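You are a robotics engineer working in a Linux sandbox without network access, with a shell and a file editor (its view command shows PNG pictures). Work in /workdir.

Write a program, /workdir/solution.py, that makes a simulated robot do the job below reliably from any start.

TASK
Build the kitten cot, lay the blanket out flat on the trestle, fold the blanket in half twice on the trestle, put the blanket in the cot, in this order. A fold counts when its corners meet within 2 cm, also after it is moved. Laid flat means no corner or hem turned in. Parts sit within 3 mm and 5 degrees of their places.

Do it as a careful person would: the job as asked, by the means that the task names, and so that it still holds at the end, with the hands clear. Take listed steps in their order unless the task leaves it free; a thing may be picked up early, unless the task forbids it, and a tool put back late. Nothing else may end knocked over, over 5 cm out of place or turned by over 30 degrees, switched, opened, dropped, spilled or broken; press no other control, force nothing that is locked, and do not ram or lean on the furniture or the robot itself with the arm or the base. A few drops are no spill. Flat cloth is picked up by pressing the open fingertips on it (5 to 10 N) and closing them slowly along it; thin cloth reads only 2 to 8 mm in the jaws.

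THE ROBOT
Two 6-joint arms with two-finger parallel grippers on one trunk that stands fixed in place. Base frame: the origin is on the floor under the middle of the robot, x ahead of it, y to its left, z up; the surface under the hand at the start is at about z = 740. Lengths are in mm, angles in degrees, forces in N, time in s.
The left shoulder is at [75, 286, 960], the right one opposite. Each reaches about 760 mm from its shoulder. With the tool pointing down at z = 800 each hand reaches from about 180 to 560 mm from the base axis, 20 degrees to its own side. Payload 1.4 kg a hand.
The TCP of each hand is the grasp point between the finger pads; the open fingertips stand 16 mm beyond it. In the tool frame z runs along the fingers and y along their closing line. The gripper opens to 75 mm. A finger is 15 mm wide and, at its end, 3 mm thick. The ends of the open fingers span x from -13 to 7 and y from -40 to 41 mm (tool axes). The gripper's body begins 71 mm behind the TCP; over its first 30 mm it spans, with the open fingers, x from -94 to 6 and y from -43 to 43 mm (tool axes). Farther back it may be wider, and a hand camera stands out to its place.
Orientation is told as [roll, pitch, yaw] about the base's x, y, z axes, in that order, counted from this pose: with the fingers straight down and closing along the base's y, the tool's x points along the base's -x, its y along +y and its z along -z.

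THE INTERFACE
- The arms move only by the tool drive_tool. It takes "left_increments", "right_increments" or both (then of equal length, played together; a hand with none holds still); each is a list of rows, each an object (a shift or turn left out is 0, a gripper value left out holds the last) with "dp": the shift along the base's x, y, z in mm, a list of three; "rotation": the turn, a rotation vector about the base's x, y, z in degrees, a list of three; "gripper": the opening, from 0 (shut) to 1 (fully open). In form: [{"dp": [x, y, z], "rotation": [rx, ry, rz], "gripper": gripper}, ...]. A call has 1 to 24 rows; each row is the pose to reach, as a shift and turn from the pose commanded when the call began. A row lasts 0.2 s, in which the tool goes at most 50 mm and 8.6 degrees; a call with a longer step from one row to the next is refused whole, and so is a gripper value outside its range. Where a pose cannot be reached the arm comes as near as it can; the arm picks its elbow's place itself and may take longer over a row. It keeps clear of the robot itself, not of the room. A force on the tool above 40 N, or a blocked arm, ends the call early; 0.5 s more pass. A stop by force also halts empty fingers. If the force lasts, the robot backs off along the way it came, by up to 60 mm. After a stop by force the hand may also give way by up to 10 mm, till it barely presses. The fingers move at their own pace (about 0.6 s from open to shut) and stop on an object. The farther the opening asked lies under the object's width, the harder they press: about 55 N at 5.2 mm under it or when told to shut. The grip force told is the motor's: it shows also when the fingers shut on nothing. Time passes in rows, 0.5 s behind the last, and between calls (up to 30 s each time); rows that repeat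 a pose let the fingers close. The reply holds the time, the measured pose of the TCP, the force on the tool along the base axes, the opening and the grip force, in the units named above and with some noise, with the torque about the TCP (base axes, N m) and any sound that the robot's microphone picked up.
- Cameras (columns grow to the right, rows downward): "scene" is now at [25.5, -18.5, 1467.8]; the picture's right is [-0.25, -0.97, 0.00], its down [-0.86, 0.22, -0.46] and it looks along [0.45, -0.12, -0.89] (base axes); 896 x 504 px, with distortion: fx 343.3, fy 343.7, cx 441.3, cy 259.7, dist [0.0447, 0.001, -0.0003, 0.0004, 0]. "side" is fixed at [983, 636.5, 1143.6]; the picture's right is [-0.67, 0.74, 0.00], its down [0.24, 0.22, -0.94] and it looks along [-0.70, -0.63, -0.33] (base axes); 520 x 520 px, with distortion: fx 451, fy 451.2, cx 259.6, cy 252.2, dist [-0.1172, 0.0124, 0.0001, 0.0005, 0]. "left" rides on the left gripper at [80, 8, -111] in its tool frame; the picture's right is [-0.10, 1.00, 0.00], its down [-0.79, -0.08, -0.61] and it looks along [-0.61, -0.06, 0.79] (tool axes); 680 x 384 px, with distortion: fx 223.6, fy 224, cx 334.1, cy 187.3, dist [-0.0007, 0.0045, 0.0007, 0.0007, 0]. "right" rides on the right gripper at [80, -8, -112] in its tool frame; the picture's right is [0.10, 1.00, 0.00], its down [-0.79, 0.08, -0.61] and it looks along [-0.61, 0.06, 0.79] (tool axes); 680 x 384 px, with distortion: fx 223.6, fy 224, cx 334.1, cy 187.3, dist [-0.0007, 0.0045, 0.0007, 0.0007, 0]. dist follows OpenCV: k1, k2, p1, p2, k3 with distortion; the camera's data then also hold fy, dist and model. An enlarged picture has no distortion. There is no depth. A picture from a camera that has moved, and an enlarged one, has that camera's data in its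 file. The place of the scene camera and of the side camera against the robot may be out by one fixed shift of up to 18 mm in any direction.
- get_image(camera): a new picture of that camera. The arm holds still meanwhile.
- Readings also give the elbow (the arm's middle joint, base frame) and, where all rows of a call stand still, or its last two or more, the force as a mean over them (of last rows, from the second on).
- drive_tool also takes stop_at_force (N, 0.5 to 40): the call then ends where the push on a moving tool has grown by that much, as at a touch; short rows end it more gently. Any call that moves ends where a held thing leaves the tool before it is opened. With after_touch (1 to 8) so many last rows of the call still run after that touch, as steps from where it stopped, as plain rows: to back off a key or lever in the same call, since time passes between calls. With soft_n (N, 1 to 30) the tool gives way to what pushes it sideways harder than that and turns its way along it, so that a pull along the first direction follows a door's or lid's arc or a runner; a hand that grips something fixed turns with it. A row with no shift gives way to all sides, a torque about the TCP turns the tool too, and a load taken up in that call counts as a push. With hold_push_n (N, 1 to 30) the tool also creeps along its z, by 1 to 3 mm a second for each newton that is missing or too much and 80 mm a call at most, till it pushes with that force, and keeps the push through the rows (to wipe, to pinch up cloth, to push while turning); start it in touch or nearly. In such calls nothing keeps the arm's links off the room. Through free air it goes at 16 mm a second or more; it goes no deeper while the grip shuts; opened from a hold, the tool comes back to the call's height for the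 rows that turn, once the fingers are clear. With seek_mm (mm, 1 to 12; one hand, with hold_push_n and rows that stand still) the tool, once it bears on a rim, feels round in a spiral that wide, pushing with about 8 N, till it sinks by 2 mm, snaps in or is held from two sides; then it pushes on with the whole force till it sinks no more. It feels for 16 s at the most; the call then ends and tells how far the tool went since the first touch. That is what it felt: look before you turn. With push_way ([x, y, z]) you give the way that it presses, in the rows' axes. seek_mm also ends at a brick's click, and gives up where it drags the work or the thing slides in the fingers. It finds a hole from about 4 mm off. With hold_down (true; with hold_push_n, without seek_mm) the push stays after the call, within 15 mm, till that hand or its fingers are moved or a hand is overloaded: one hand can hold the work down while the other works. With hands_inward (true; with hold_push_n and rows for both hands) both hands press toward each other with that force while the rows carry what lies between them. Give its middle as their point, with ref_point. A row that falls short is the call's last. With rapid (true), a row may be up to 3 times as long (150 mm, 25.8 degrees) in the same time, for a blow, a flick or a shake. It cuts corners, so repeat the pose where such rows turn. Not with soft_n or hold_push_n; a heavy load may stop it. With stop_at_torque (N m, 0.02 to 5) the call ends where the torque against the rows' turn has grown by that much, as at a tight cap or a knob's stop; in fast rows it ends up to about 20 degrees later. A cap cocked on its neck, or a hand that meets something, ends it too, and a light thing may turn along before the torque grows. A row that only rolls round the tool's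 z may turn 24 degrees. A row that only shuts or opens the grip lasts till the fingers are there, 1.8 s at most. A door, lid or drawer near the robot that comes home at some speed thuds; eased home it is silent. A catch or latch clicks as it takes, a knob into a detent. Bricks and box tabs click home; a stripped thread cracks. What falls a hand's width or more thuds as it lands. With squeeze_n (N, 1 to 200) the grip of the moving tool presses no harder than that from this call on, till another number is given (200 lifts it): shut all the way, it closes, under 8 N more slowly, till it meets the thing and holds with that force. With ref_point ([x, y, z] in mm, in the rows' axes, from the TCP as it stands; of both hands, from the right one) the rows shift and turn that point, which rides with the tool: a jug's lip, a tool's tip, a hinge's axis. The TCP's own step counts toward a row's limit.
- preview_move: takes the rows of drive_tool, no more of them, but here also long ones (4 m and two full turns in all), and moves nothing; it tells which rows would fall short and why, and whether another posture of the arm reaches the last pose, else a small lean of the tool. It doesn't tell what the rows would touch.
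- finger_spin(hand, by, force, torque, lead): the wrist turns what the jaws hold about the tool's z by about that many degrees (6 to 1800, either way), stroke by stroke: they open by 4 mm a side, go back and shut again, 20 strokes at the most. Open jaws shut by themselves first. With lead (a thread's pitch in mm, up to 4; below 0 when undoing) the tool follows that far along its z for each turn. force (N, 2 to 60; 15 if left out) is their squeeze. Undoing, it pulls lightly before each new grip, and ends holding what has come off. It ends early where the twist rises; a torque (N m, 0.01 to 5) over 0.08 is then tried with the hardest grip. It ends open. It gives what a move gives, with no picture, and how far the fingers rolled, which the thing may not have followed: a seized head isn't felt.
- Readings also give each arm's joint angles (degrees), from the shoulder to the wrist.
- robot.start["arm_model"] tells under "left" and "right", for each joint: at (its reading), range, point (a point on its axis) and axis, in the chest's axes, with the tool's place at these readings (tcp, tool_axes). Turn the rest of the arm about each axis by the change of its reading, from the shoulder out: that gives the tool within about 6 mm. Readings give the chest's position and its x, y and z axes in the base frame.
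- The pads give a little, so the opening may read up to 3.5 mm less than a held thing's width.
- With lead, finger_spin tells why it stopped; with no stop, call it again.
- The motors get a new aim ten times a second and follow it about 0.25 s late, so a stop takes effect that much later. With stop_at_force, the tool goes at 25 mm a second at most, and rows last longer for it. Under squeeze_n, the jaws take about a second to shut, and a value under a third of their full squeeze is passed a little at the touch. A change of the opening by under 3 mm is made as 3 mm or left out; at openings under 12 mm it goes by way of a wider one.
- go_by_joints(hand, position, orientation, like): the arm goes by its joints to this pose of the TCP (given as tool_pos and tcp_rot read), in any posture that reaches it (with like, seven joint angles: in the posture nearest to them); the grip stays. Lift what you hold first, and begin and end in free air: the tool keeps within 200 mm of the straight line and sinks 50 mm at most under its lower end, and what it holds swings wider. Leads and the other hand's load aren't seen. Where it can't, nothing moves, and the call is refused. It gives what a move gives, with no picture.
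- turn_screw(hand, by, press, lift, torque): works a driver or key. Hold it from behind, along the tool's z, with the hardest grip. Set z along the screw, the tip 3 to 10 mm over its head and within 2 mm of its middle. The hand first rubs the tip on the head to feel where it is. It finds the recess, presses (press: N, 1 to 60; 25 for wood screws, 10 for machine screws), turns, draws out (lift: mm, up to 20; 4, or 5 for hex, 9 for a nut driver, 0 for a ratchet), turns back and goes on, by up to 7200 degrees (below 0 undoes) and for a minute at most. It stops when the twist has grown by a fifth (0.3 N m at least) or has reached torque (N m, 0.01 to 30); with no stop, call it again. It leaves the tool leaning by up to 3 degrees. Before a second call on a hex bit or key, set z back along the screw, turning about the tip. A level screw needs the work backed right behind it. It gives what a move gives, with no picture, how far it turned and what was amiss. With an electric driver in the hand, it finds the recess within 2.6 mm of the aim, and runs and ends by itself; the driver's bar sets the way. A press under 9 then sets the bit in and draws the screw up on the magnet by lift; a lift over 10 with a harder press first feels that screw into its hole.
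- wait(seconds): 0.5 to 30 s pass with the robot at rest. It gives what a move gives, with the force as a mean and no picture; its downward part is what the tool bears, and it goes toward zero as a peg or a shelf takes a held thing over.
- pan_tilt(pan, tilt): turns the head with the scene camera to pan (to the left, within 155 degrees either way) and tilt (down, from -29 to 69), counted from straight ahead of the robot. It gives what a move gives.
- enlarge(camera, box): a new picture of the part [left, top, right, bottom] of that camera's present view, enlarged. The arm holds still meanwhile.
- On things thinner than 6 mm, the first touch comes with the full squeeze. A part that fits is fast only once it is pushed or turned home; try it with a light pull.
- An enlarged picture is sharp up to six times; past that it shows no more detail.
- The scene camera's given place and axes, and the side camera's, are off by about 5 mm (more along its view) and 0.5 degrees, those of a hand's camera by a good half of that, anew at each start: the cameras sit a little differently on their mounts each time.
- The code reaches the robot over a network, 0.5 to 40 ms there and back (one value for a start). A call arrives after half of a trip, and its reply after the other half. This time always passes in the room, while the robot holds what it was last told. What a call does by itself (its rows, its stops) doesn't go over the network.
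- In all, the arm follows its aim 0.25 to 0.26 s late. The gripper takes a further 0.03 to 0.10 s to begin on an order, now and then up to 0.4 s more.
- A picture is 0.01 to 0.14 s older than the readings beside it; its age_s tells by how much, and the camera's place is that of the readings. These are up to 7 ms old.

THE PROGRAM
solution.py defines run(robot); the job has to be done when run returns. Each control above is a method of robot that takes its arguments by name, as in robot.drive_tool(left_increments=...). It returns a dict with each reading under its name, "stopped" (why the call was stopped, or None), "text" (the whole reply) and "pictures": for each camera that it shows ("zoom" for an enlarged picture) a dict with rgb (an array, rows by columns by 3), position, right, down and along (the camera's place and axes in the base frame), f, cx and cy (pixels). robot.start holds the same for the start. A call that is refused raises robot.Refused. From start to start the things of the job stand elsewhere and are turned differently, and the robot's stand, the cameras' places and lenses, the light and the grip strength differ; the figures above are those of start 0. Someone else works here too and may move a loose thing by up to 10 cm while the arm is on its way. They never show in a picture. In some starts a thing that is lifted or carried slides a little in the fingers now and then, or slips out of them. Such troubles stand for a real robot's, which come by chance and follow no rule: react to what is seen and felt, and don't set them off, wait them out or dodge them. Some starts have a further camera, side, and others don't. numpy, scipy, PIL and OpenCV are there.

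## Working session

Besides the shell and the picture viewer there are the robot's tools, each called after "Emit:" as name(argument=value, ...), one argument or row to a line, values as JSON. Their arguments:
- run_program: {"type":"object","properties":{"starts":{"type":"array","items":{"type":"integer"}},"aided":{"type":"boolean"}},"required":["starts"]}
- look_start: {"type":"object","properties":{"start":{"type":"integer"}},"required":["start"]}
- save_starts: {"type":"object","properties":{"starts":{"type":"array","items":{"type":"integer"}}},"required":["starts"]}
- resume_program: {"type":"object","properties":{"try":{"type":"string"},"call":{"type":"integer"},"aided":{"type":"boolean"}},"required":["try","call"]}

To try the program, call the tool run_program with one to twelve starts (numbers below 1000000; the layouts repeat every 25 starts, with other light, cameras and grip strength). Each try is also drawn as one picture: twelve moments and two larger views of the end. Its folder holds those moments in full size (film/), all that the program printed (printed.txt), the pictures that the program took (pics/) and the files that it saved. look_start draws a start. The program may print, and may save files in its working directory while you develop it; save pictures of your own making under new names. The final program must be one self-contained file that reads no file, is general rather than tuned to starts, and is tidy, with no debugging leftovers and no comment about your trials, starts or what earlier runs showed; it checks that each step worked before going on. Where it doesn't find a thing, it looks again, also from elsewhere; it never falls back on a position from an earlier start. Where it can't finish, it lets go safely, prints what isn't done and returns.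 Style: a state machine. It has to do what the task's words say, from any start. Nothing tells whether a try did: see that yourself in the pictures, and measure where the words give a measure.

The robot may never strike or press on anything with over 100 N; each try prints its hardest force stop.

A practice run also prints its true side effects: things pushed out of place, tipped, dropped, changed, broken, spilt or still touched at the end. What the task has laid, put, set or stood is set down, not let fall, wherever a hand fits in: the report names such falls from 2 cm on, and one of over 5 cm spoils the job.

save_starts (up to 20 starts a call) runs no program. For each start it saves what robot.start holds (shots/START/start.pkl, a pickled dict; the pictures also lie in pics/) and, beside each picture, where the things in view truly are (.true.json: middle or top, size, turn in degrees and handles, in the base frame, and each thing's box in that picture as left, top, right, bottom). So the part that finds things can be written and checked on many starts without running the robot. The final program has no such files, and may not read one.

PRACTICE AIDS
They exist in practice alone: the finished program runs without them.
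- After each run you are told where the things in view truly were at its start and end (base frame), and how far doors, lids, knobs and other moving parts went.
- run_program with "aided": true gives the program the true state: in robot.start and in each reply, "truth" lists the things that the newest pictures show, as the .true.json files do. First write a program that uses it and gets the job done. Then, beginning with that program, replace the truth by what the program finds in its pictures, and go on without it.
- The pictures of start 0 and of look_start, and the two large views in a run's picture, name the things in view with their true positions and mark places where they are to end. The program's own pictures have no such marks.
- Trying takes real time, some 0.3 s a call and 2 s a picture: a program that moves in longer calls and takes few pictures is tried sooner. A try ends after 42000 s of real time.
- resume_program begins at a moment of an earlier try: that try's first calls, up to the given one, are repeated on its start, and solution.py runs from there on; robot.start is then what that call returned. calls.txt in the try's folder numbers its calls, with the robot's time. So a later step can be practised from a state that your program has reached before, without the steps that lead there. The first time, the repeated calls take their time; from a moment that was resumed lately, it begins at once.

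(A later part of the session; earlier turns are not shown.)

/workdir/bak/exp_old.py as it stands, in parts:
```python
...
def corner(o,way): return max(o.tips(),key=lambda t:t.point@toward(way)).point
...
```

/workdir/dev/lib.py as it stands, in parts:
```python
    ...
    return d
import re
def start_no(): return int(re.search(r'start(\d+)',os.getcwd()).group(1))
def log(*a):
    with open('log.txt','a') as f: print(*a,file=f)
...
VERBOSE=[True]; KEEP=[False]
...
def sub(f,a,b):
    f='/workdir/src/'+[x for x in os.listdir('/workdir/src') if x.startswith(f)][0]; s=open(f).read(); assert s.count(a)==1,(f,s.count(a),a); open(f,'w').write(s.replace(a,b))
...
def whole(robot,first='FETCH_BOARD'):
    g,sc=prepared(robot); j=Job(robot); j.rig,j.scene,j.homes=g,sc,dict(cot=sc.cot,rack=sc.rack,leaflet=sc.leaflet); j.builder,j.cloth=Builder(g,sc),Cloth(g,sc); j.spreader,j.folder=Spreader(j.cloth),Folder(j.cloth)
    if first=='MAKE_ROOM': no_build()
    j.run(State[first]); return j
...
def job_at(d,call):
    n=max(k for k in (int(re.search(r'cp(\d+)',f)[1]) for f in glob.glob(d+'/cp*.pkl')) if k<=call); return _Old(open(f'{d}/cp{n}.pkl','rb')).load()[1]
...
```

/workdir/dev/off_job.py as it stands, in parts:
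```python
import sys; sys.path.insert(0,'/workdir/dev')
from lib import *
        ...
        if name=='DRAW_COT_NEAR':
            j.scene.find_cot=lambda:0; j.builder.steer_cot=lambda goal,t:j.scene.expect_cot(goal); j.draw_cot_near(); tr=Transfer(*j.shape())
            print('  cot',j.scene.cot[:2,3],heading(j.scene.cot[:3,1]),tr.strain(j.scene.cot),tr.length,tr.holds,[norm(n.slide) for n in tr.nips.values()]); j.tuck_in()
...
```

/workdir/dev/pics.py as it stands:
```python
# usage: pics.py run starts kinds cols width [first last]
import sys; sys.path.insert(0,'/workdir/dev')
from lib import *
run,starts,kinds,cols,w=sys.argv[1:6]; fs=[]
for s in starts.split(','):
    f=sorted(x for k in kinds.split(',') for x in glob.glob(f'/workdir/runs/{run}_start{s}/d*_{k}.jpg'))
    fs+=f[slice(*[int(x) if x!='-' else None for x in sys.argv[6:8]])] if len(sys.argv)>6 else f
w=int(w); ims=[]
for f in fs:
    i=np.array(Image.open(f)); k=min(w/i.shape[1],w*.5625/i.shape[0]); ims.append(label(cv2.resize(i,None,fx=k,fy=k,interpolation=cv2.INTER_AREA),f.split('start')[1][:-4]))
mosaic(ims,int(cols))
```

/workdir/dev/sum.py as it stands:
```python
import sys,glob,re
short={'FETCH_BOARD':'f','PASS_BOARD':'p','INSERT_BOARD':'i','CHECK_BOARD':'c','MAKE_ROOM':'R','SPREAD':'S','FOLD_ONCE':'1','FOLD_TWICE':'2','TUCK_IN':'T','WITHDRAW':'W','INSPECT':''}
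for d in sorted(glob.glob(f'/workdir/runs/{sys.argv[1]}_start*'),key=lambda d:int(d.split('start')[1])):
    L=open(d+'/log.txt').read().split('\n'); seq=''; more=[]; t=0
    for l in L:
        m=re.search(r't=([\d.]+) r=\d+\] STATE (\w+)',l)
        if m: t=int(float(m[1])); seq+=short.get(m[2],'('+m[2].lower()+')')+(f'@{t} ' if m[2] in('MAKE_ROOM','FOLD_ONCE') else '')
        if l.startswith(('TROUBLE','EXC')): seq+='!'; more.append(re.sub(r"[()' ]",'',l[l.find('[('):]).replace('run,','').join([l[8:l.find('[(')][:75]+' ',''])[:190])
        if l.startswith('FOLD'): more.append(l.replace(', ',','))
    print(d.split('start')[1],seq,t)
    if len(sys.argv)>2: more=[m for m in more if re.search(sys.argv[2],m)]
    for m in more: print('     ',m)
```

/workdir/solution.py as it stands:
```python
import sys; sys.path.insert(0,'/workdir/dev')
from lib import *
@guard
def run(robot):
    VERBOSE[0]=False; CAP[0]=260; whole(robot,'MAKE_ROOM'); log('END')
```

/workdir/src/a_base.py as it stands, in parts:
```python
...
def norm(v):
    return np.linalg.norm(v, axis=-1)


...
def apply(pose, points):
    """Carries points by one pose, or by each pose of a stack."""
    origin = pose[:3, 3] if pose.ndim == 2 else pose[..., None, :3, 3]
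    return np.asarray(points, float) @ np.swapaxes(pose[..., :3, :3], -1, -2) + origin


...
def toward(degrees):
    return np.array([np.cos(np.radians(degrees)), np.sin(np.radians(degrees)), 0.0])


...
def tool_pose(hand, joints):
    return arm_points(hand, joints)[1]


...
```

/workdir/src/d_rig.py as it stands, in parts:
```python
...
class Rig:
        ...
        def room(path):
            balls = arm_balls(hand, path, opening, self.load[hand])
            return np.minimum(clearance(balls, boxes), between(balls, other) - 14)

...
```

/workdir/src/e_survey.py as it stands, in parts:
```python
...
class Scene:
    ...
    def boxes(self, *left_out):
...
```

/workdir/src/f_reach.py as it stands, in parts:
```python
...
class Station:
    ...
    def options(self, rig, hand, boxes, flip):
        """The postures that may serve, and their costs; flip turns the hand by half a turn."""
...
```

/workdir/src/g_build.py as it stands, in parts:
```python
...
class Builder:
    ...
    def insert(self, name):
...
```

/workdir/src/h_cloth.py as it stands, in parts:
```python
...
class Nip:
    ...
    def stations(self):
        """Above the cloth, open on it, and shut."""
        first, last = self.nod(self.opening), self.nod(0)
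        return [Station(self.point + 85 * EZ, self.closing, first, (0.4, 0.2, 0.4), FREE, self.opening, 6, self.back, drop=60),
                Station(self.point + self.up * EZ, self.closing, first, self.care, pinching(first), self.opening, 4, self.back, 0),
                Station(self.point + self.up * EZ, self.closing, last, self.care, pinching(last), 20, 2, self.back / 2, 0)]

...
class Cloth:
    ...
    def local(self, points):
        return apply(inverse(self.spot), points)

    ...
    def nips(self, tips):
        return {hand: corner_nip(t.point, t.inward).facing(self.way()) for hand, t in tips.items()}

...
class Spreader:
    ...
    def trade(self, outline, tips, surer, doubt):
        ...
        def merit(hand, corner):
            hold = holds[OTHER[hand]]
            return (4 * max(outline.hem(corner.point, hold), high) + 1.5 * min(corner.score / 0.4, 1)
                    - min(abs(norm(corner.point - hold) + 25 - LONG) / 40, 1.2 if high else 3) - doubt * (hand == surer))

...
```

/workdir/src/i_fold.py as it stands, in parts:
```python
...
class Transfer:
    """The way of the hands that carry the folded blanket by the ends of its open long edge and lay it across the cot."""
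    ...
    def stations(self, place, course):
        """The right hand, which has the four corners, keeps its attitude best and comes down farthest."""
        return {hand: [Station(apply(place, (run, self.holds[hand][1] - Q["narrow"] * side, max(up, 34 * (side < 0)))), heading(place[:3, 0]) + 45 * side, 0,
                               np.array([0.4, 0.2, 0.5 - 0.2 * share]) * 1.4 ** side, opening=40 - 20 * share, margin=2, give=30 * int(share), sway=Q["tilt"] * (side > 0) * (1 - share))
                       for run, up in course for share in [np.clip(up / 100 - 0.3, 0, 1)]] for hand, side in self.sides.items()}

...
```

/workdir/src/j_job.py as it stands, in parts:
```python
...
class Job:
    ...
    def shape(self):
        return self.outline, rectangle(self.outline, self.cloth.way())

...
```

```bash
cd /workdir && python3 - <<'E'
import sys; sys.path.insert(0,'/workdir/dev')
from lib import *
sub('a','import re\n','')
sub('h','min(abs(norm(corner.point - hold) + 25 - LONG) / 40, 1.2 if high else 3) - doubt','np.interp(norm(corner.point - hold), (380, 450, 520, 600), (1, 0, 0, 1)) * (1.2 if high else 4.5) - doubt')
E
python3 dev/off_job.py 075 FOLD_ONCE,FOLD_TWICE,DRAW_COT_NEAR 7 11 2>&1 | cut -c1-200; python3 dev/off_job.py 074 FOLD_ONCE 0 2>&1 | tail -3 | cut -c1-200; grep -l "STATE TUCK_IN" runs/074*/log.txt
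```

```text
7 FOLD_ONCE 93
  plan 7 12.3 ('l', 1, [479, 234, 756], [-0.2, -0.1, -1.0], -29) ('r', 0, [490, -245, 757], [-0.1, 0.5, -0.8], 15)
  plan 1 0.1 ('l', 1, [273, 232, 764], [-0.1, -0.1, -1.0], 0) ('r', 0, [283, -247, 764], [-0.1, 0.1, -1.0], 0)
  plan 4 1.8 ('l', 1, [252, 232, 922], [0.0, -0.4, -0.9], 0) ('r', 0, [261, -247, 922], [-0.0, 0.6, -0.8], 0)
  plan 5 6.1 ('l', 1, [478, 223, 757], [-0.1, -0.3, -1.0], -30) ('r', 0, [489, -256, 757], [-0.1, 0.5, -0.8], 15)
  plan 3 1.0 ('l', 1, [485, 230, 867], [0.1, -0.2, -1.0], 0) ('r', 0, [496, -263, 867], [-0.1, 0.4, -0.9], 15)
7 FOLD_TWICE 113
  plan 7 39.2 ('l', 1, [494, -14, 762], [-0.0, -0.3, -1.0], 0) ('r', 1, [334, -13, 762], [0.3, 0.6, -0.8], 0)
  plan 7 inf
  plan 7 39.2 ('l', 1, [494, -14, 762], [-0.0, -0.3, -1.0], 0) ('r', 1, [334, -13, 762], [0.3, 0.6, -0.8], 0)
  plan 1 0.8 ('l', 1, [492, 246, 764], [0.0, -0.3, -1.0], 0) ('r', 1, [331, 245, 764], [0.4, 0.4, -0.8], 0)
  plan 4 11.7 ('l', 1, [492, 279, 987], [0.4, -0.2, -0.9], 0) ('r', 1, [331, 278, 987], [0.8, 0.5, 0.1], 30)
  plan 5 12.7 ('l', 1, [501, -2, 763], [-0.0, -0.3, -1.0], 0) ('r', 1, [341, 0, 762], [0.3, 0.6, -0.8], 0)
  plan 3 1.1 ('l', 1, [508, -9, 873], [0.1, -0.4, -0.9], 0) ('r', 1, [334, -8, 872], [0.3, 0.6, -0.8], 0)
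7 DRAW_COT_NEAR 135
  cot [ 405.2 -258.5] 0.1617627187337243 0.9221984486125827 203.6775133669965 {'left': array([  33.2, -101.3,   -0. ]), 'right': array([45.3, 94.2, -0. ])} [np.float64(14.0), np.float64(22.0)]
  plan 7 16.5 ('l', 0, [462, -155, 802], [0.2, -0.4, -0.9], 15) ('r', 1, [463, -343, 785], [0.3, -0.3, -0.9], 0)
  plan 5 5.5 ('l', 0, [283, -156, 984], [0.0, -0.4, -0.9], -15) ('r', 1, [283, -344, 984], [0.1, -0.1, -1.0], 0)
  plan 6 5.3 ('l', 0, [462, -155, 802], [0.2, -0.4, -0.9], 15) ('r', 1, [463, -343, 785], [0.3, -0.3, -0.9], 0)
11 FOLD_ONCE 88
  plan 7 14.6 ('l', 0, [495, 205, 757], [-0.0, -0.6, -0.8], 0) ('r', 0, [479, -278, 756], [-0.3, -0.1, -1.0], 30)
  plan 1 0.7 ('l', 0, [289, 212, 763], [-0.1, -0.2, -1.0], 15) ('r', 0, [259, -263, 764], [-0.2, -0.1, -1.0], 0)
  plan 4 1.7 ('l', 0, [279, 213, 918], [-0.0, -0.4, -0.9], 0) ('r', 0, [249, -263, 918], [0.0, 0.4, -0.9], 0)
  plan 5 5.4 ('l', 0, [494, 194, 757], [-0.2, -0.4, -0.9], 0) ('r', 0, [478, -289, 756], [-0.3, -0.1, -1.0], 30)
  plan 3 0.9 ('l', 0, [501, 201, 867], [-0.0, -0.3, -1.0], 0) ('r', 0, [485, -296, 866], [0.0, 0.0, -1.0], 0)
11 FOLD_TWICE 109
  plan 7 37.4 ('l', 1, [504, -38, 762], [0.1, -0.3, -1.0], 15) ('r', 1, [348, -23, 762], [0.4, 0.4, -0.8], 0)
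  plan 7 inf
  plan 7 37.4 ('l', 1, [504, -38, 762], [0.1, -0.3, -1.0], 15) ('r', 1, [348, -23, 762], [0.4, 0.4, -0.8], 0)
  plan 1 1.0 ('l', 1, [523, 216, 763], [0.1, -0.2, -1.0], 0) ('r', 1, [363, 220, 764], [0.4, 0.4, -0.8], 0)
  plan 4 10.8 ('l', 1, [526, 260, 989], [0.4, -0.2, -0.9], 0) ('r', 1, [366, 264, 989], [0.9, 0.5, 0.1], 30)
  plan 5 15.0 ('l', 1, [512, -27, 762], [0.1, -0.3, -1.0], 15) ('r', 1, [356, -11, 763], [0.4, 0.4, -0.8], 0)
  plan 3 1.1 ('l', 1, [519, -35, 872], [0.1, -0.5, -0.8], 0) ('r', 1, [348, -18, 873], [0.4, 0.4, -0.8], 0)
11 DRAW_COT_NEAR 131
  cot [ 455.7 -281.9] 0.7182593792139707 3.9382985326536013 205.24350824657654 {'left': array([  36.6, -101. ,    0. ]), 'right': array([41.6, 95.9,  0. ])} [np.float64(14.0), np.float64(22.0)]
  plan 7 17.2 ('l', 0, [513, -179, 801], [0.4, -0.5, -0.8], 15) ('r', 1, [515, -368, 786], [0.3, -0.3, -0.9], 0)
  plan 5 5.7 ('l', 0, [331, -181, 986], [0.1, -0.6, -0.8], -15) ('r', 1, [334, -370, 986], [0.1, -0.1, -1.0], 0)
  plan 6 6.7 ('l', 0, [513, -179, 801], [0.5, -0.3, -0.8], 15) ('r', 1, [515, -368, 786], [0.0, 0.0, -1.0], 0)
  plan 4 1.7 ('l', 1, [253, 217, 921], [-0.0, -0.4, -0.9], 0) ('r', 1, [250, -258, 921], [0.0, 0.2, -1.0], 0)
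  plan 5 5.5 ('l', 1, [479, 209, 757], [-0.3, -0.3, -0.9], -30) ('r', 1, [476, -274, 757], [-0.2, 0.1, -1.0], 15)
  plan 3 0.9 ('l', 1, [486, 216, 867], [-0.1, -0.3, -1.0], 0) ('r', 1, [483, -281, 867], [0.0, 0.0, -1.0], 0)
runs/074_start0/log.txt
runs/074_start19/log.txt
runs/074_start2/log.txt
```

```bash
cd /workdir && sed -n 1,81p src/c_room.py | grep -n -A22 "def arm_balls" | head -60; grep -n "COT_BOXES\b" -A3 src/b_shapes.py | head; python3 - <<'E'
import sys; sys.path.insert(0,'/workdir/dev')
from lib import *
j=job_at('runs/075_start7',157); t=Transfer(*j.shape()); n=t.nips['right']
for flip in (0,1):
  for k,st in enumerate(n.stations()):
    J,C=st.options(j.rig,'right',j.scene.boxes('table','blanket'),flip); z=tool_pose('right',J)[:,:3,2] if len(J) else np.zeros((0,3)); sw=np.degrees(np.arcsin(z@toward(n.closing+90))).round(-1)
    print(flip,k,{int(s):round(C[sw==s].min(),1) for s in np.unique(sw)})
E
```

```text
44:def arm_balls(hand, joints, gap=75.0, load=(), fingers=True):
45-    """Centres and radii of balls that cover the arm, its hand and a load (balls in the tool's frame)."""
46-    points, pose = arm_points(hand, joints)
47-    local = np.r_[hand_balls(gap) if fingers else HAND_BALLS, np.reshape(load, (-1, 4))]
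48-    link, share = LINK_BALLS[:, 0].astype(int), LINK_BALLS[:, 1:2]
49-    spans = np.diff(points, axis=-2)[..., link, :]
50-    crooks = np.cross(unit(spans), about(2, np.radians(joints[..., :1]))[..., 1])
51-    centres = points[..., link, :] + share * spans + LINK_BALLS[:, 2:3] * crooks
52-    return np.concatenate([centres, apply(pose, local[:, :3])], -2), np.r_[LINK_BALLS[:, 3], local[:, 3]]
53-
54-
55-def clearance(balls, boxes):
56-    return (boxes.distance(balls[0]) - balls[1]).min(-1)
57-
58-
59-def between(first, second):
60-    """The least distance between two sets of balls."""
61-    distances = norm(first[0][..., :, None, :] - second[0][..., None, :, :])
62-    return (distances - first[1][:, None] - second[1]).min((-1, -2))
63-
64-
65-def sight(eye, points, balls):
66-    """For each point, by how much the line of sight to it passes the balls."""
23:COT_BOXES = [block((-136, 136), (-188, 188), (0, COT_FLOOR))] + [
24-    part * (sx, 1, 1) for sx in (-1, 1) for part in (
25-        block((136, 147), (-157, 157), (0, 59)), block((125.5, 149), (156.5, 188), (0, POST_TOP)),
26-        block((125.5, 149), (-188, -156.5), (0, POST_TOP)))]
0 0 {-30: np.float64(2.2), -20: np.float64(2.2), -10: np.float64(1.4), 0: np.float64(1.3), 10: np.float64(1.4), 20: np.float64(1.5), 30: np.float64(2.0), 40: np.float64(3.1)}
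0 1 {-30: np.float64(3.4), -20: np.float64(2.1), -10: np.float64(0.7), 0: np.float64(0.0), 10: np.float64(0.1), 20: np.float64(0.2), 30: np.float64(2.2)}
0 2 {-40: np.float64(3.2), -30: np.float64(1.9), -20: np.float64(1.4), -10: np.float64(0.1), 0: np.float64(0.0), 10: np.float64(0.1), 20: np.float64(0.2), 30: np.float64(2.1)}
1 0 {0: np.float64(4.6), 10: np.float64(2.4), 20: np.float64(1.9), 30: np.float64(1.7), 40: np.float64(1.5), 50: np.float64(2.0), 60: np.float64(2.3)}
1 1 {10: np.float64(2.4), 20: np.float64(1.3), 30: np.float64(0.9), 40: np.float64(1.0), 50: np.float64(2.3)}
1 2 {0: np.float64(1.8), 10: np.float64(0.4), 20: np.float64(0.3), 30: np.float64(0.6), 40: np.float64(1.0), 50: np.float64(2.2)}
```

```bash
cd /workdir && python3 - <<'E'
import sys; sys.path.insert(0,'/workdir/dev')
from lib import *
sub('i','np.array([0.4, 0.2, 0.5 - 0.2 * share]) * 1.4 ** side','np.array([0.4, 0.2 + 0.4 * (side > 0) * (1 - share), 0.5 - 0.2 * share]) * 1.4 ** side')
sub('i','tilt=36','tilt=42')
E
python3 dev/off_job.py 075 DRAW_COT_NEAR 7 11 14 2>&1 | cut -c1-200
sed -i 's/    try:\n        if name/XX/' dev/off_job.py; python3 - <<'E'
s=open('/workdir/dev/off_job.py').read()
s=s.replace("            j.scene.find_cot=lambda:0;","            if os.environ.get('B'): j.scene.seated=list(BOARDS)\n            j.scene.find_cot=lambda:0;")
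open('/workdir/dev/off_job.py','w').write(s)
E
B=1 python3 dev/off_job.py 075 DRAW_COT_NEAR 7 11 14 2>&1 | cut -c1-200
```

```text
7 DRAW_COT_NEAR 135
  cot [ 405.2 -258.5] 0.1617627187337243 0.9221984486125827 203.6775133669965 {'left': array([  33.2, -101.3,   -0. ]), 'right': array([45.3, 94.2, -0. ])} [np.float64(14.0), np.float64(22.0)]
  plan 7 16.7 ('l', 0, [462, -155, 802], [0.2, -0.4, -0.9], 15) ('r', 1, [463, -343, 785], [0.4, -0.4, -0.8], 0)
  plan 5 5.5 ('l', 0, [283, -156, 984], [0.0, -0.4, -0.9], -15) ('r', 1, [283, -344, 984], [0.1, -0.1, -1.0], 0)
  plan 6 5.5 ('l', 0, [462, -155, 802], [0.2, -0.4, -0.9], 15) ('r', 1, [463, -343, 785], [0.4, -0.4, -0.8], 0)
11 DRAW_COT_NEAR 131
  cot [ 455.7 -281.9] 0.7182593792139707 3.9382985326536013 205.24350824657654 {'left': array([  36.6, -101. ,    0. ]), 'right': array([41.6, 95.9,  0. ])} [np.float64(14.0), np.float64(22.0)]
  plan 7 17.5 ('l', 0, [513, -179, 801], [0.4, -0.5, -0.8], 15) ('r', 1, [515, -368, 786], [0.4, -0.4, -0.8], 0)
  plan 5 5.7 ('l', 0, [331, -181, 986], [0.1, -0.6, -0.8], -15) ('r', 1, [334, -370, 986], [0.1, -0.1, -1.0], 0)
  plan 6 7.7 ('l', 0, [513, -179, 801], [0.5, -0.3, -0.8], 15) ('r', 1, [515, -368, 786], [0.5, -0.3, -0.8], 15)
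14 DRAW_COT_NEAR 143
  cot [ 416.7 -288. ] 9.949909383243343 2.2976406549104893 226.12137987227237 {'left': array([ 43.6, -90.1,   0. ]), 'right': array([43.4, 99.3,  0. ])} [np.float64(28.0), np.float64(13.99999999999999
  plan 7 15.0 ('l', 1, [468, -186, 801], [0.1, -0.7, -0.7], 15) ('r', 1, [500, -365, 786], [0.5, -0.3, -0.8], 0)
  plan 5 6.0 ('l', 1, [269, -221, 1007], [-0.1, -0.7, -0.7], 0) ('r', 1, [301, -399, 1007], [0.2, -0.1, -1.0], 0)
  plan 6 3.6 ('l', 1, [468, -186, 801], [0.1, -0.7, -0.7], 15) ('r', 1, [500, -365, 786], [0.5, -0.3, -0.8], 0)
7 DRAW_COT_NEAR 135
  cot [ 405.2 -258.5] 0.1617627187337243 0.9221984486125827 203.6775133669965 {'left': array([  33.2, -101.3,   -0. ]), 'right': array([45.3, 94.2, -0. ])} [np.float64(14.0), np.float64(22.0)]
  plan 7 16.7 ('l', 0, [462, -155, 802], [0.2, -0.4, -0.9], 15) ('r', 1, [463, -343, 785], [0.4, -0.4, -0.8], 0)
  plan 5 5.5 ('l', 0, [283, -156, 984], [0.0, -0.4, -0.9], -15) ('r', 1, [283, -344, 984], [0.1, -0.1, -1.0], 0)
  plan 6 5.5 ('l', 0, [462, -155, 802], [0.2, -0.4, -0.9], 15) ('r', 1, [463, -343, 785], [0.4, -0.4, -0.8], 0)
11 DRAW_COT_NEAR 131
  cot [ 455.7 -281.9] 0.7182593792139707 3.9382985326536013 205.24350824657654 {'left': array([  36.6, -101. ,    0. ]), 'right': array([41.6, 95.9,  0. ])} [np.float64(14.0), np.float64(22.0)]
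  plan 7 17.5 ('l', 0, [513, -179, 801], [0.4, -0.5, -0.8], 15) ('r', 1, [515, -368, 786], [0.4, -0.4, -0.8], 0)
  plan 5 5.7 ('l', 0, [331, -181, 986], [0.1, -0.6, -0.8], -15) ('r', 1, [334, -370, 986], [0.1, -0.1, -1.0], 0)
  plan 6 7.7 ('l', 0, [513, -179, 801], [0.5, -0.3, -0.8], 15) ('r', 1, [515, -368, 786], [0.5, -0.3, -0.8], 15)
14 DRAW_COT_NEAR 143
  cot [ 416.7 -288. ] 9.949909383243343 2.2976406549104893 226.12137987227237 {'left': array([ 43.6, -90.1,   0. ]), 'right': array([43.4, 99.3,  0. ])} [np.float64(28.0), np.float64(13.99999999999999
  plan 7 15.0 ('l', 1, [468, -186, 801], [0.1, -0.7, -0.7], 15) ('r', 1, [500, -365, 786], [0.5, -0.3, -0.8], 0)
  plan 5 6.0 ('l', 1, [269, -221, 1007], [-0.1, -0.7, -0.7], 0) ('r', 1, [301, -399, 1007], [0.2, -0.1, -1.0], 0)
  plan 6 3.6 ('l', 1, [468, -186, 801], [0.1, -0.7, -0.7], 15) ('r', 1, [500, -365, 786], [0.5, -0.3, -0.8], 0)
```

```bash
cd /workdir && cat > dev/sol_batch.py <<'E'
import sys; sys.path.insert(0,'/workdir/dev')
from lib import *
@guard
def run(robot):
    full=start_no() in (0,4); VERBOSE[0]=False; CAP[0]=560 if full else 280; whole(robot,'FETCH_BOARD' if full else 'MAKE_ROOM'); log('END')
E
cp dev/sol_batch.py solution.py
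```

```text
(no output)
```

Emit:
run_program(
  starts=[0,4,2,12,15,16,18,19],
  aided=true,
)

```text
start 0: the program ran to its end; ended at 569 s after 303 calls; force stops 0; side effects: none; picture: runs/076_start0/film.png
truly, at the start (base frame, mm): headboard middle [354.0, 291.0, 820.0], turned 15.0 degrees; footboard middle [367.0, 243.0, 781.0], turned 15.0 degrees; blanket middle [349.0, -56.0, 763.0], its own corners [[323.0, 18.0, 747.0], [434.0, 46.0, 752.0], [327.0, -59.0, 794.0], [191.0, -143.0, 743.0]], 22% lying open; trestle top [530.0, 0.0, 740.0], turned -90.0 degrees; cot top [385.0, -420.0, 768.0], turned -90.0 degrees; board rack middle [361.0, 267.0, 753.0], turned 15.0 degrees; kitten cot middle [385.0, -420.0, 782.0], turned -90.0 degrees
truly, at the end (base frame, mm): headboard middle [572.0, -472.0, 843.0], turned -89.0 degrees; footboard middle [229.0, -476.0, 803.0], turned -89.0 degrees; blanket middle [458.0, -24.0, 743.0], its own corners [[652.0, 236.0, 745.0], [260.0, 217.0, 754.0], [262.0, -274.0, 761.0], [617.0, -276.0, 743.0]], 96% lying open; trestle top [530.0, 0.0, 740.0], turned -90.0 degrees; cot top [400.0, -475.0, 768.0], turned -89.0 degrees; board rack middle [356.0, 404.0, 753.0], turned 0.0 degrees; kitten cot middle [400.0, -475.0, 782.0], turned -89.0 degrees
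Could not lay the blanket out flat: a pose was out of reach.
Could not lay the blanket out flat: a pose was out of reach.

start 4: the program ran to its end; ended at 873 s after 535 calls; force stops 0; side effects: none; picture: runs/076_start4/film.png
truly, at the start (base frame, mm): headboard middle [493.0, 247.0, 820.0], turned -26.0 degrees; footboard middle [471.0, 202.0, 781.0], turned -26.0 degrees; blanket middle [419.0, -7.0, 761.0], its own corners [[394.0, 79.0, 743.0], [541.0, 69.0, 753.0], [489.0, -196.0, 743.0], [244.0, -32.0, 743.0]], 30% lying open; trestle top [580.0, -50.0, 740.0], turned -90.0 degrees; cot top [435.0, -470.0, 768.0], turned -90.0 degrees; board rack middle [482.0, 224.0, 753.0], turned -26.0 degrees; kitten cot middle [435.0, -470.0, 782.0], turned -90.0 degrees
truly, at the end (base frame, mm): headboard middle [611.0, -482.0, 843.0], turned -94.0 degrees; footboard middle [268.0, -459.0, 803.0], turned -94.0 degrees; blanket middle [423.0, -469.0, 783.0], its own corners [[515.0, -588.0, 771.0], [509.0, -576.0, 777.0], [522.0, -575.0, 792.0], [517.0, -569.0, 805.0]], 24% lying open; trestle top [580.0, -50.0, 740.0], turned -90.0 degrees; cot top [440.0, -471.0, 768.0], turned -94.0 degrees
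Could not slide the boards into the cot's posts: the headboard does not go into the posts.
Could not fold the blanket in half again: too little of the blanket's hem is in sight.

start 2: the program ran to its end; ended at 402 s after 198 calls; force stops 0; side effects: none; picture: runs/076_start2/film.png
truly, at the start (base frame, mm): headboard middle [417.0, 280.0, 820.0], turned 17.0 degrees; footboard middle [431.0, 232.0, 781.0], turned 17.0 degrees; blanket middle [506.0, -104.0, 765.0], its own corners [[486.0, -22.0, 744.0], [596.0, -6.0, 753.0], [450.0, -110.0, 793.0], [344.0, -177.0, 743.0]], 21% lying open; trestle top [630.0, -100.0, 740.0], turned -90.0 degrees; cot top [485.0, -520.0, 768.0], turned -90.0 degrees; board rack middle [424.0, 256.0, 753.0], turned 17.0 degrees
truly, at the end (base frame, mm): headboard middle [417.0, 295.0, 820.0], turned 18.0 degrees; footboard middle [432.0, 248.0, 781.0], turned 18.0 degrees; blanket middle [469.0, -513.0, 786.0], its own corners [[590.0, -616.0, 797.0], [578.0, -602.0, 802.0], [454.0, -416.0, 771.0], [579.0, -617.0, 771.0]], 22% lying open; trestle top [630.0, -100.0, 740.0], turned -90.0 degrees; cot top [489.0, -519.0, 768.0], turned -88.0 degrees

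start 12: the program ran to its end; ended at 310 s after 162 calls; force stops 0; side effects: none; picture: runs/076_start12/film.png
truly, at the start (base frame, mm): headboard middle [432.0, 232.0, 820.0], turned 12.0 degrees; footboard middle [443.0, 183.0, 781.0], turned 12.0 degrees; blanket middle [467.0, -175.0, 764.0], its own corners [[423.0, -102.0, 755.0], [554.0, -69.0, 751.0], [430.0, -196.0, 776.0], [301.0, -252.0, 743.0]], 22% lying open; trestle top [630.0, -100.0, 740.0], turned -90.0 degrees; cot top [485.0, -520.0, 768.0], turned -90.0 degrees; board rack middle [437.0, 207.0, 753.0], turned 12.0 degrees; kitten cot middle [485.0, -520.0, 782.0], turned -90.0 degrees
truly, at the end (base frame, mm): headboard middle [431.0, 242.0, 820.0], turned 13.0 degrees; footboard middle [443.0, 193.0, 781.0], turned 13.0 degrees; blanket middle [464.0, -514.0, 783.0], its own corners [[565.0, -607.0, 796.0], [569.0, -618.0, 779.0], [557.0, -619.0, 785.0], [546.0, -623.0, 771.0]], 23% lying open; trestle top [630.0, -100.0, 740.0], turned -90.0 degrees; cot top [482.0, -518.0, 768.0], turned -89.0 degrees

start 15: the program ran to its end; ended at 286 s after 124 calls; force stops 0; side effects: none; picture: runs/076_start15/film.png
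truly, at the start (base frame, mm): headboard middle [535.0, 315.0, 820.0], turned -15.0 degrees; footboard middle [522.0, 266.0, 781.0], turned -15.0 degrees; blanket middle [447.0, -144.0, 764.0], its own corners [[411.0, -68.0, 752.0], [541.0, -49.0, 754.0], [413.0, -164.0, 788.0], [279.0, -216.0, 743.0]], 22% lying open; trestle top [630.0, -100.0, 740.0], turned -90.0 degrees; cot top [485.0, -520.0, 768.0], turned -90.0 degrees; board rack middle [529.0, 290.0, 753.0], turned -15.0 degrees; kitten cot middle [485.0, -520.0, 782.0], turned -90.0 degrees
truly, at the end (base frame, mm): headboard middle [546.0, 413.0, 820.0], turned -2.0 degrees; footboard middle [545.0, 364.0, 781.0], turned -2.0 degrees; blanket middle [436.0, -22.0, 746.0], its own corners [[538.0, 227.0, 747.0], [543.0, 219.0, 749.0], [512.0, -286.0, 748.0], [519.0, -280.0, 744.0]], 51% lying open; trestle top [630.0, -100.0, 740.0], turned -90.0 degrees; cot top [485.0, -520.0, 768.0], turned -90.0 degrees; board rack middle [545.0, 388.0, 753.0], turned -2.0 degrees
Could not fold the blanket in half again: the fingers got no good hold of the blanket.
Could not fold the blanket in half again: the fingers got no good hold of the blanket.

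start 16: the program ran to its end; ended at 506 s after 250 calls; force stops 1, the hardest at 40 N; side effects: none; picture: runs/076_start16/film.png
truly, at the start (base frame, mm): headboard middle [420.0, 360.0, 820.0], turned -15.0 degrees; footboard middle [408.0, 312.0, 781.0], turned -15.0 degrees; blanket middle [416.0, 75.0, 765.0], its own corners [[394.0, 155.0, 743.0], [506.0, 173.0, 753.0], [376.0, 68.0, 774.0], [251.0, 5.0, 743.0]], 22% lying open; trestle top [580.0, 50.0, 740.0], turned -90.0 degrees; cot top [435.0, -370.0, 768.0], turned -90.0 degrees; board rack middle [414.0, 336.0, 753.0], turned -15.0 degrees; kitten cot middle [435.0, -370.0, 782.0], turned -90.0 degrees
truly, at the end (base frame, mm): headboard middle [424.0, 372.0, 820.0], turned -14.0 degrees; footboard middle [412.0, 324.0, 781.0], turned -14.0 degrees; blanket middle [416.0, -353.0, 785.0], its own corners [[535.0, -450.0, 776.0], [529.0, -471.0, 776.0], [507.0, -470.0, 775.0], [338.0, -240.0, 771.0]], 23% lying open; trestle top [580.0, 50.0, 740.0], turned -90.0 degrees; cot top [443.0, -368.0, 768.0], turned -91.0 degrees
Could not fold the blanket in half again: the fingers got no good hold of the blanket.
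Could not put the blanket in the cot: the fingers got no good hold of the blanket.

start 18: the program ran to its end; ended at 280 s after 115 calls; force stops 0; side effects: none; picture: runs/076_start18/film.png
truly, at the start (base frame, mm): headboard middle [534.0, 410.0, 820.0], turned -5.0 degrees; footboard middle [529.0, 360.0, 781.0], turned -5.0 degrees; blanket middle [435.0, -99.0, 764.0], its own corners [[366.0, -48.0, 747.0], [493.0, 24.0, 754.0], [411.0, -156.0, 803.0], [278.0, -197.0, 743.0]], 23% lying open; trestle top [580.0, -50.0, 740.0], turned -90.0 degrees; cot top [435.0, -470.0, 768.0], turned -90.0 degrees; board rack middle [532.0, 385.0, 753.0], turned -5.0 degrees; kitten cot middle [435.0, -470.0, 782.0], turned -90.0 degrees
truly, at the end (base frame, mm): headboard middle [534.0, 410.0, 820.0], turned -5.0 degrees; footboard middle [529.0, 360.0, 781.0], turned -5.0 degrees; blanket middle [482.0, -11.0, 745.0], its own corners [[606.0, 231.0, 743.0], [290.0, 242.0, 759.0], [291.0, -260.0, 752.0], [615.0, -262.0, 743.0]], 91% lying open; trestle top [580.0, -50.0, 740.0], turned -90.0 degrees; cot top [435.0, -470.0, 768.0], turned -90.0 degrees; kitten cot middle [435.0, -470.0, 782.0], turned -90.0 degrees; board rack middle [532.0, 385.0, 753.0], turned -5.0 degrees

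start 19: the program ran to its end; ended at 370 s after 198 calls; force stops 1, the hardest at 40 N; side effects: none; picture: runs/076_start19/film.png
truly, at the start (base frame, mm): headboard middle [404.0, 193.0, 820.0], turned -30.0 degrees; footboard middle [379.0, 150.0, 781.0], turned -30.0 degrees; blanket middle [399.0, -301.0, 765.0], its own corners [[341.0, -238.0, 743.0], [469.0, -193.0, 751.0], [357.0, -332.0, 790.0], [229.0, -377.0, 746.0]], 21% lying open; trestle top [580.0, -250.0, 740.0], turned -90.0 degrees; cot top [435.0, -670.0, 768.0], turned -90.0 degrees; board rack middle [392.0, 171.0, 753.0], turned -30.0 degrees
truly, at the end (base frame, mm): headboard middle [407.0, 197.0, 820.0], turned -29.0 degrees; footboard middle [382.0, 154.0, 781.0], turned -29.0 degrees; blanket middle [438.0, -660.0, 786.0], its own corners [[541.0, -743.0, 793.0], [551.0, -731.0, 776.0], [532.0, -756.0, 792.0], [514.0, -772.0, 772.0]], 22% lying open; trestle top [580.0, -250.0, 740.0], turned -90.0 degrees; cot top [451.0, -668.0, 768.0], turned -89.0 degrees
Could not put the blanket in the cot: the fingers got no good hold of the blanket.
```

```bash
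cd /workdir; python3 dev/sum.py 076 | cut -c1-200; grep -h "out of reach" runs/076*/log.txt | grep "#" | cut -c1-250; python3 dev/pics.py 076 0,18 blanket 8 240
```

```text
0 fppicfppicR@197 SSS!SS!S! 566
      a pose was out of reach  [spread,154,spread,375,lay_out,366,let_go,227,move,159,play,119,_send,144]
      a pose was out of reach  [spread,154,spread,375,lay_out,366,let_go,227,move,159,play,119,_send,144]
      emError('halt')  [5,whole,236,47,trace,92]
2 R@5 SS1@191 2(draw_cot_near)T(tidy_up)W 397
      FOLD0 [394 518 387 512] [14  3  3  6] [20  3  3  7] 0.99
      FOLD1 [198 528 194 522] A [11,8,8] B [7,-7,5]
      FOLD2 [208 265 209 261] [5,-6,6] [5,2,12] [-17,-7,24] max 23
      FOLDCOT [180 240 248 260] [197,128,32] [197,137,57] [182,126,62] max 240
      FOLDCOT [183 291 255 201] [192,139,31] [190,150,57] [177,137,62] max 241
4 fppi!pppicfppicR@317 S1@465 2!S1@661 2(draw_cot_near)T(tidy_up)W 868
      the headboard does not go into the posts  [insert_board,106,insert,442]
      FOLD0 [385 516 395 510] [8 3 2 5] [13  7  5 12] 0.98
      FOLD1 [195 531 198 511] A [19,12,7] B [11,4,8]
      too little of the blanket's hem is in sight  [fold_twice,163,fold_twice,187,fold,171,aim,106,slide,96,follow,81]
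      FOLD0 [396 518 389 511] [3 0 2 1] [ 8  3  3 12] 0.99
      FOLD1 [197 522 193 524] A [7,4,8] B [4,-12,10]
      FOLD2 [206 262 207 258] [2,-11,9] [-6,10,16] [-16,-3,31] max 21
      FOLDCOT [202 232 238 269] [-10,-8,37] [-13,5,52] [-19,0,65] max 19
      FOLDCOT [231 160 187 159] [-12,-6,37] [-13,7,52] [-19,2,65] max 19
12 R@4 S1@119 2(draw_cot_near)T(tidy_up)W 305
      FOLD0 [390 517 394 504] [6 3 1 4] [3 3 4 9] 0.98
      FOLD1 [198 530 198 515] A [17,13,16] B [8,2,19]
      FOLD2 [216 272 209 250] [6,4,10] [4,26,13] [-8,5,21] max 26
      FOLDCOT [182 226 216 267] [-5,10,46] [-10,22,41] [-19,14,57] max 24
      FOLDCOT [237 166 194 143] [-5,10,45] [-8,22,39] [-18,17,56] max 24
15 R@5 S1@172 2!2!! 284
      FOLD0 [396 516 394 515] [8 4 1 5] [14  5  4  8] 1.0
      FOLD1 [198 531 200 523] A [19,-4,10] B [6,-8,8]
      the fingers got no good hold of the blanket  [fold_twice,163,fold_twice,187,fold,165,take,133]
      the fingers got no good hold of the blanket  [fold_twice,163,fold_twice,187,fold,165,take,133]
      emError('halt')  [5,whole,236,47,trace,92]
16 R@5 SS1@266 2!2(draw_cot_near)T!T(tidy_up)W 500
      FOLD0 [392 517 393 512] [7 2 2 6] [3 3 3 7] 0.98
      FOLD1 [195 532 195 517] A [25,-1,10] B [21,-18,11]
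      the fingers got no good hold of the blanket  [fold_twice,163,fold_twice,187,fold,165,take,133]
      FOLD2 [220 277 212 258] [13,-17,7] [10,6,11] [-18,4,22] max 37
      the fingers got no good hold of the blanket  [tuck_in,179,tuck_in,191,take,133]
      FOLDCOT [202 207 269 225] [206,196,36] [205,218,37] [185,220,36] max 299
      FOLDCOT [200 206 259 271] [230,169,35] [231,191,36] [210,197,36] max 299
18 R@4 SSSS! 278
      emError('halt')  [5,whole,236,47,trace,92]
19 R@4 S1@130 2(draw_cot_near)T!T(tidy_up)W 365
      FOLD0 [389 516 393 509] [ 2  0  0 14] [ 3  3  3 14] 0.98
      FOLD1 [199 525 191 519] A [15,14,8] B [5,1,20]
      FOLD2 [225 262 209 257] [6,3,10] [-1,32,18] [-5,9,20] max 32
      the fingers got no good hold of the blanket  [tuck_in,179,tuck_in,191,take,133]
      FOLDCOT [214 192 204 242] [-13,12,55] [-34,28,34] [-27,20,58] max 43
      FOLDCOT [238 192 108  62] [-14,20,52] [-37,41,36] [-26,30,53] max 55
   # 248 drive_tool 444.8 ["left hand out of reach, approached as far as the arm can: row 1 (row 1: the arm can't take that pose from this posture; short by 0.0 mm and 6.0 degrees)"]
   # 282 drive_tool 521.5 ["left hand out of reach, approached as far as the arm can: row 1 (row 1: the arm can't take that pose from this posture; short by 0.0 mm and 5.0 degrees)"]
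   # 149 drive_tool 317.9 ['left hand out of reach, approached as far as the arm can: row 4 (row 4: the arm would meet the other arm; short by 3.0 mm and 0.0 degrees)']
   # 153 drive_tool 323.0 ['right hand out of reach, approached as far as the arm can: row 5 (row 5: the arm would meet the other arm; short by 7.0 mm and 0.0 degrees)']
```

View /tmp/m.png

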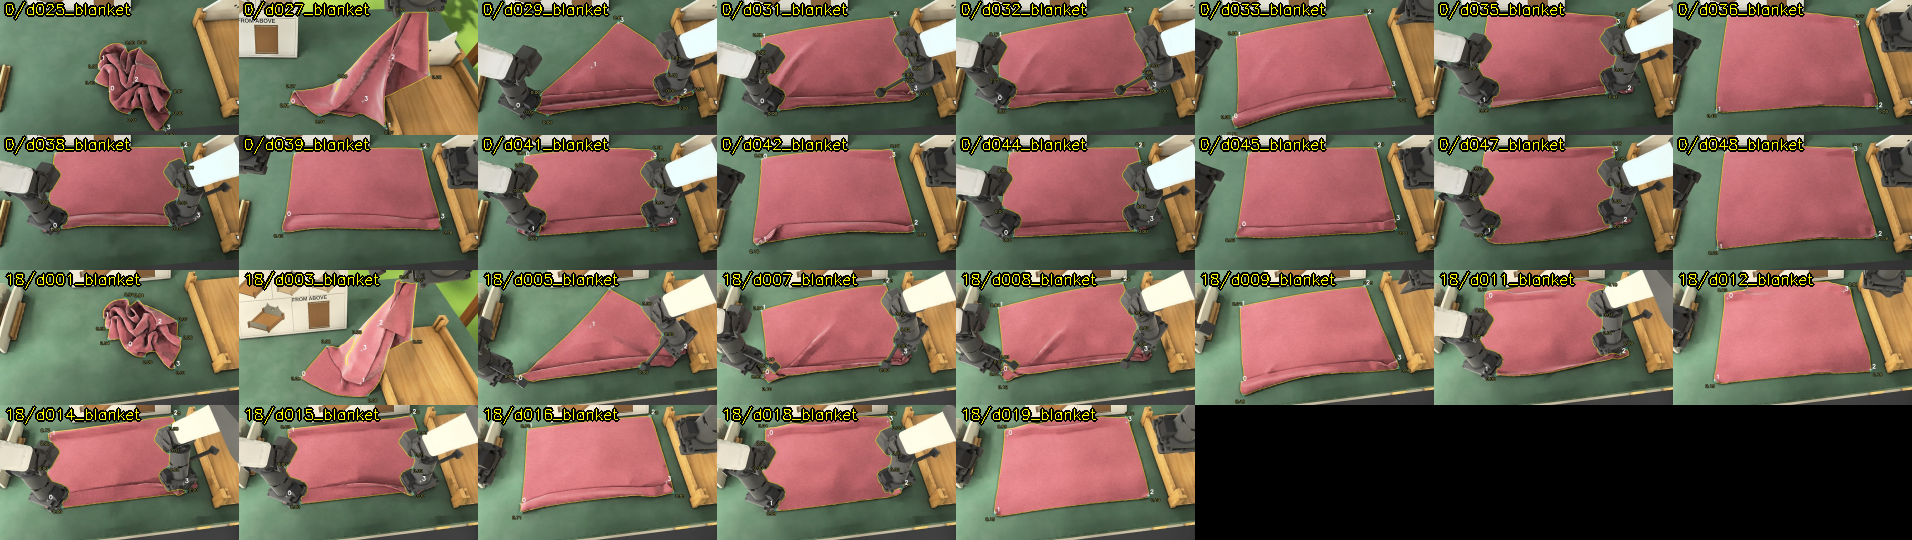

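```bash
cd /workdir && cat > dev/lays.py <<'E'
import sys; sys.path.insert(0,'/workdir/dev')
from lib import *
for d in [d for r in sys.argv[1:] for d in sorted(glob.glob(f'runs/{r}_start*'))]:
    L=open(d+'/log.txt').read().split('\n'); j=None; S=None
    for i,l in enumerate(L):
        if ' slack ' in l:
            n=int(l[1:].split()[0])
            if j is None:
                j=job_at(d,n); c=j.cloth; room=max(f for f in range(-30,200,2) if f<0 or j.scene.room(apply(c.spot,HEM[HEM[:,0]>150]+f*EX)).min()>0 and j.scene.room(apply(c.spot,HEM[HEM[:,0]>150]+f*EX/2)).min()>0); print(d,'spot',c.spot[:2,3],round(c.way()),'run_up',c.run_up,'room',room)
            laid=next(x for x in L[i::-1] if ' laid ' in x); taut=next(x for x in L[i::-1] if ' taut ' in x); b=next(x for x in L[i::-1] if ' blanket ' in x)
            C=c.local(np.array(eval(re.search(r'TRUE (\[\[.*\]\])',b)[1]))); C=C[np.argsort(-C[:,0])]
            nxt=next((x for x in L[i+1:] if ' misfit ' in x or ' taut ' in x),'')
            print('   span',taut.split()[-1][:3],'hem',re.search(r'\] ([\d.]+) \[arr',laid)[1][:3],'got',re.findall(r'array\(\[ *(-?\d+),',laid)[2:],'far',C[:2,0].astype(int),'near',C[2:,0].astype(int),l.split('] ')[1],nxt.split('misfit')[1] if 'misfit' in nxt else '')
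E
python3 dev/lays.py 076 075
```

```text
runs/076_start0 spot [445.8 -15.5] 0 run_up 30 room 32
   span 510 hem 235 got ['235', '235'] far [169 102] near [-142 -154] slack 53.95 15.00 1  
   span 519 hem 275 got ['275', '275'] far [190 110] near [-130 -144] slack 40.80 55 0   [347.6 516.5 343.  505.5] 21.98 [3.  1.2 2.  3. ] 
   span 485 hem 275 got ['275', '275'] far [218 132] near [-142 -146] slack -3.90 55 2   [362.6 504.3 394.4 513.8] 22.85 [8.1 2.4 0.8 7.6] 
   span 474 hem 275 got ['274', '275'] far [200 190] near [-117 -121] slack 4.29 55 1   [345.2 517.5 332.7 519.2] 13.88 [8.7 3.7 3.9 5. ] 
   span 473 hem 275 got ['275', '275'] far [184 142] near [-126 -131] slack 7.19 55 4   [343.7 524.1 344.7 516.9] 18.77 [4.1 0.6 4.1 8.3] 
   span 488 hem 275 got ['275', '274'] far [201 190] near [-127 -141] slack 6.00 55 1   [347.4 518.5 347.2 517.7] 9.91 [4.8 2.6 2.9 0.7] 
   span 475 hem 275 got ['275', '274'] far [208 170] near [-128 -133] slack 6.10 55 1   [374.8 523.8 393.3 510.1] 16.00 [10.   2.3  3.2  8.1] 
runs/076_start12 spot [462.  -20.7] 0 run_up 40 room 44
   span 482 hem 245 got ['245', '245'] far [206 203] near [-126 -143] slack -16.23 15.00 1   [390.9 517.4 394.5 504.7] 12.28 [4.  6.1 1.8 2.4] 
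runs/076_start15 spot [461.8 -17.6] 0 run_up 50 room 72
   span 473 hem 255 got ['255', '255'] far [206 189] near [-127 -133] slack -8.22 15.00 1   [396.1 516.6 394.  515.8] 8.01 [6.1 2.8 0.1 5.1] 
runs/076_start16 spot [459.7 -23.6] 0 run_up 40 room 46
   span 491 hem 245 got ['244', '245'] far [195 128] near [-139 -151] slack 20.49 15.00 0  
   span 501 hem 245 got ['245', '245'] far [219 135] near [-136 -148] slack 6.11 15.00 0   [339.8 517.9 395.9 497.7] 17.27 [1.5 2.4 1.1 5.3] 
   span 489 hem 245 got ['244', '245'] far [193 173] near [-137 -146] slack 10.55 15.00 1   [392.4 517.8 393.4 512.7] 16.70 [4.  2.9 1.8 8.4] 
runs/076_start18 spot [450.1 -16.8] 0 run_up 25 room 30
   span 499 hem 230 got ['230', '230'] far [186 111] near [-134 -154] slack 33.17 15.00 1  
   span 498 hem 263 got ['263', '263'] far [195 126] near [-125 -144] slack 23.47 48.17 1   [363.6 516.  345.2 505.9] 25.97 [5.9 2.3 2.6 0.5] 
   span 473 hem 263 got ['263', '263'] far [165 144] near [-132 -141] slack -13.67 48.17 0   [363.5 517.2 366.9 520.8] 38.49 [10.1  4.4  1.   9.2] 
   span 475 hem 263 got ['263', '263'] far [199 154] near [-115 -119] slack 15.29 48.17 1  
   span 478 hem 270 got ['270', '270'] far [205 171] near [-104 -106] slack 14.58 55 1   [357.9 520.9 342.4 513.8] 14.83 [9.6 5.4 3.1 1.2] 
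   span 476 hem 270 got ['270', '270'] far [168 155] near [-122 -138] slack -2.60 55 2   [354.  514.2 351.3 518.1] 28.75 [ 5.8  0.8  1.1 10.8] 
runs/076_start19 spot [453.3 -21.2] 0 run_up 35 room 38
   span 486 hem 240 got ['239', '240'] far [204 187] near [-145 -149] slack -8.43 15.00 2   [389.  516.8 393.1 509.7] 9.75 [ 0.3  6.   3.  12.2] 
runs/076_start2 spot [464.  -19.4] 0 run_up 50 room 68
   span 494 hem 255 got ['255', '255'] far [193  48] near [-144 -150] slack 39.40 15.00 0  
   span 498 hem 255 got ['255', '255'] far [200  43] near [-138 -139] slack 39.26 15.00 0  
   span 475 hem 255 got ['255', '254'] far [146 129] near [-141 -148] slack 16.01 15.00 1  
   span 480 hem 271 got ['271', '271'] far [213 211] near [-121 -122] slack -8.44 31.01 2   [394.2 518.7 387.9 512.7] 8.60 [10.5  3.5  4.6  2.9] 
runs/076_start4 spot [453.3 -24.8] 0 run_up 50 room 64
   span 505 hem 255 got ['255', '255'] far [208 180] near [-160 -161] slack -6.73 15.00 2   [385.7 516.1 395.9 510.1] 9.29 [5.4 2.8 3.4 5.3] 
   span 501 hem 255 got ['255', '254'] far [202 202] near [-142 -157] slack -13.95 15.00 2   [396.5 518.5 389.2 511.3] 11.58 [3.1 1.8 3.6 3.7] 
runs/075_start1 spot [458.  -18.6] -1 run_up 45 room 52
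   span 478 hem 250 got ['250', '250'] far [187 165] near [-157 -166] slack 0.25 15.00 1   [388.7 517.8 389.4 514.4] 14.53 [5.5 2.7 3.3 8.9] 
runs/075_start10 spot [436.6 -46.5] 0 run_up 15 room 20
   span 462 hem 220 got ['220', '220'] far [190 157] near [-142 -147] slack -20.58 15.00 1   [364.3 490.5 354.7 486. ] 18.03 [2.4 3.4 0.9 5. ] 
   span 481 hem 220 got ['220', '220'] far [157 148] near [-115 -151] slack 36.68 15.00 1  
   span 486 hem 256 got ['256', '256'] far [167 166] near [-111 -144] slack 19.48 51.68 1  
runs/075_start11 spot [464.9 -22.2] 1 run_up 50 room 58
   span 473 hem 255 got ['255', '254'] far [213 109] near [-138 -151] slack -1.24 15.00 1   [392.6 491.3 318.8 489.6] 33.20 [ 6.3  1.9  1.7 18.5] 
   span 464 hem 255 got ['255', '255'] far [184 180] near [-127 -130] slack -15.91 15.00 1   [393.1 519.6 378.2 513.8] 16.58 [5.7 2.4 2.  6. ] 
runs/075_start13 spot [457.  -14.1] 0 run_up 35 room 40
   span 455 hem 240 got ['239', '239'] far [163 144] near [-148 -148] slack 2.70 15.00 0  
   span 455 hem 240 got ['239', '239'] far [177 169] near [-131 -146] slack -24.87 15.00 0  
runs/075_start14 spot [432.9 -58.4] 0 run_up 10 room 16
   span 489 hem 215 got ['215', '215'] far [205 200] near [-141 -147] slack -8.82 15.00 1   [389.8 519.3 398.4 511.9] 17.17 [ 5.4  3.2  3.8 10.4] 
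runs/075_start5 spot [459.5 -17.5] 0 run_up 50 room 72
   span 482 hem 255 got ['254', '255'] far [219 195] near [-148 -150] slack -21.16 15.00 1   [387.7 518.1 398.4 513.9] 9.60 [5.3 4.1 1.6 7.7] 
runs/075_start7 spot [458.1 -21.8] 0 run_up 50 room 66
   span 496 hem 255 got ['254', '254'] far [179   8] near [-126 -149] slack 54.34 15.00 0  
   span 500 hem 255 got ['254', '254'] far [187 -32] near [-122 -142] slack 51.51 15.00 0  
   span 446 hem 255 got ['254', '254'] far [217 204] near [-123 -136] slack -26.97 15.00 2   [394.5 516.5 392.8 515.6] 11.31 [9.9 3.4 2.1 5.8] 
runs/075_start9 spot [441.2  -7.3] 0 run_up 20 room 24
   span 493 hem 225 got ['225', '224'] far [205 203] near [-139 -152] slack -5.36 15.00 4   [377.6 514.3 368.8 512.2] 27.96 [5.6 4.  0.7 3.6] 
```

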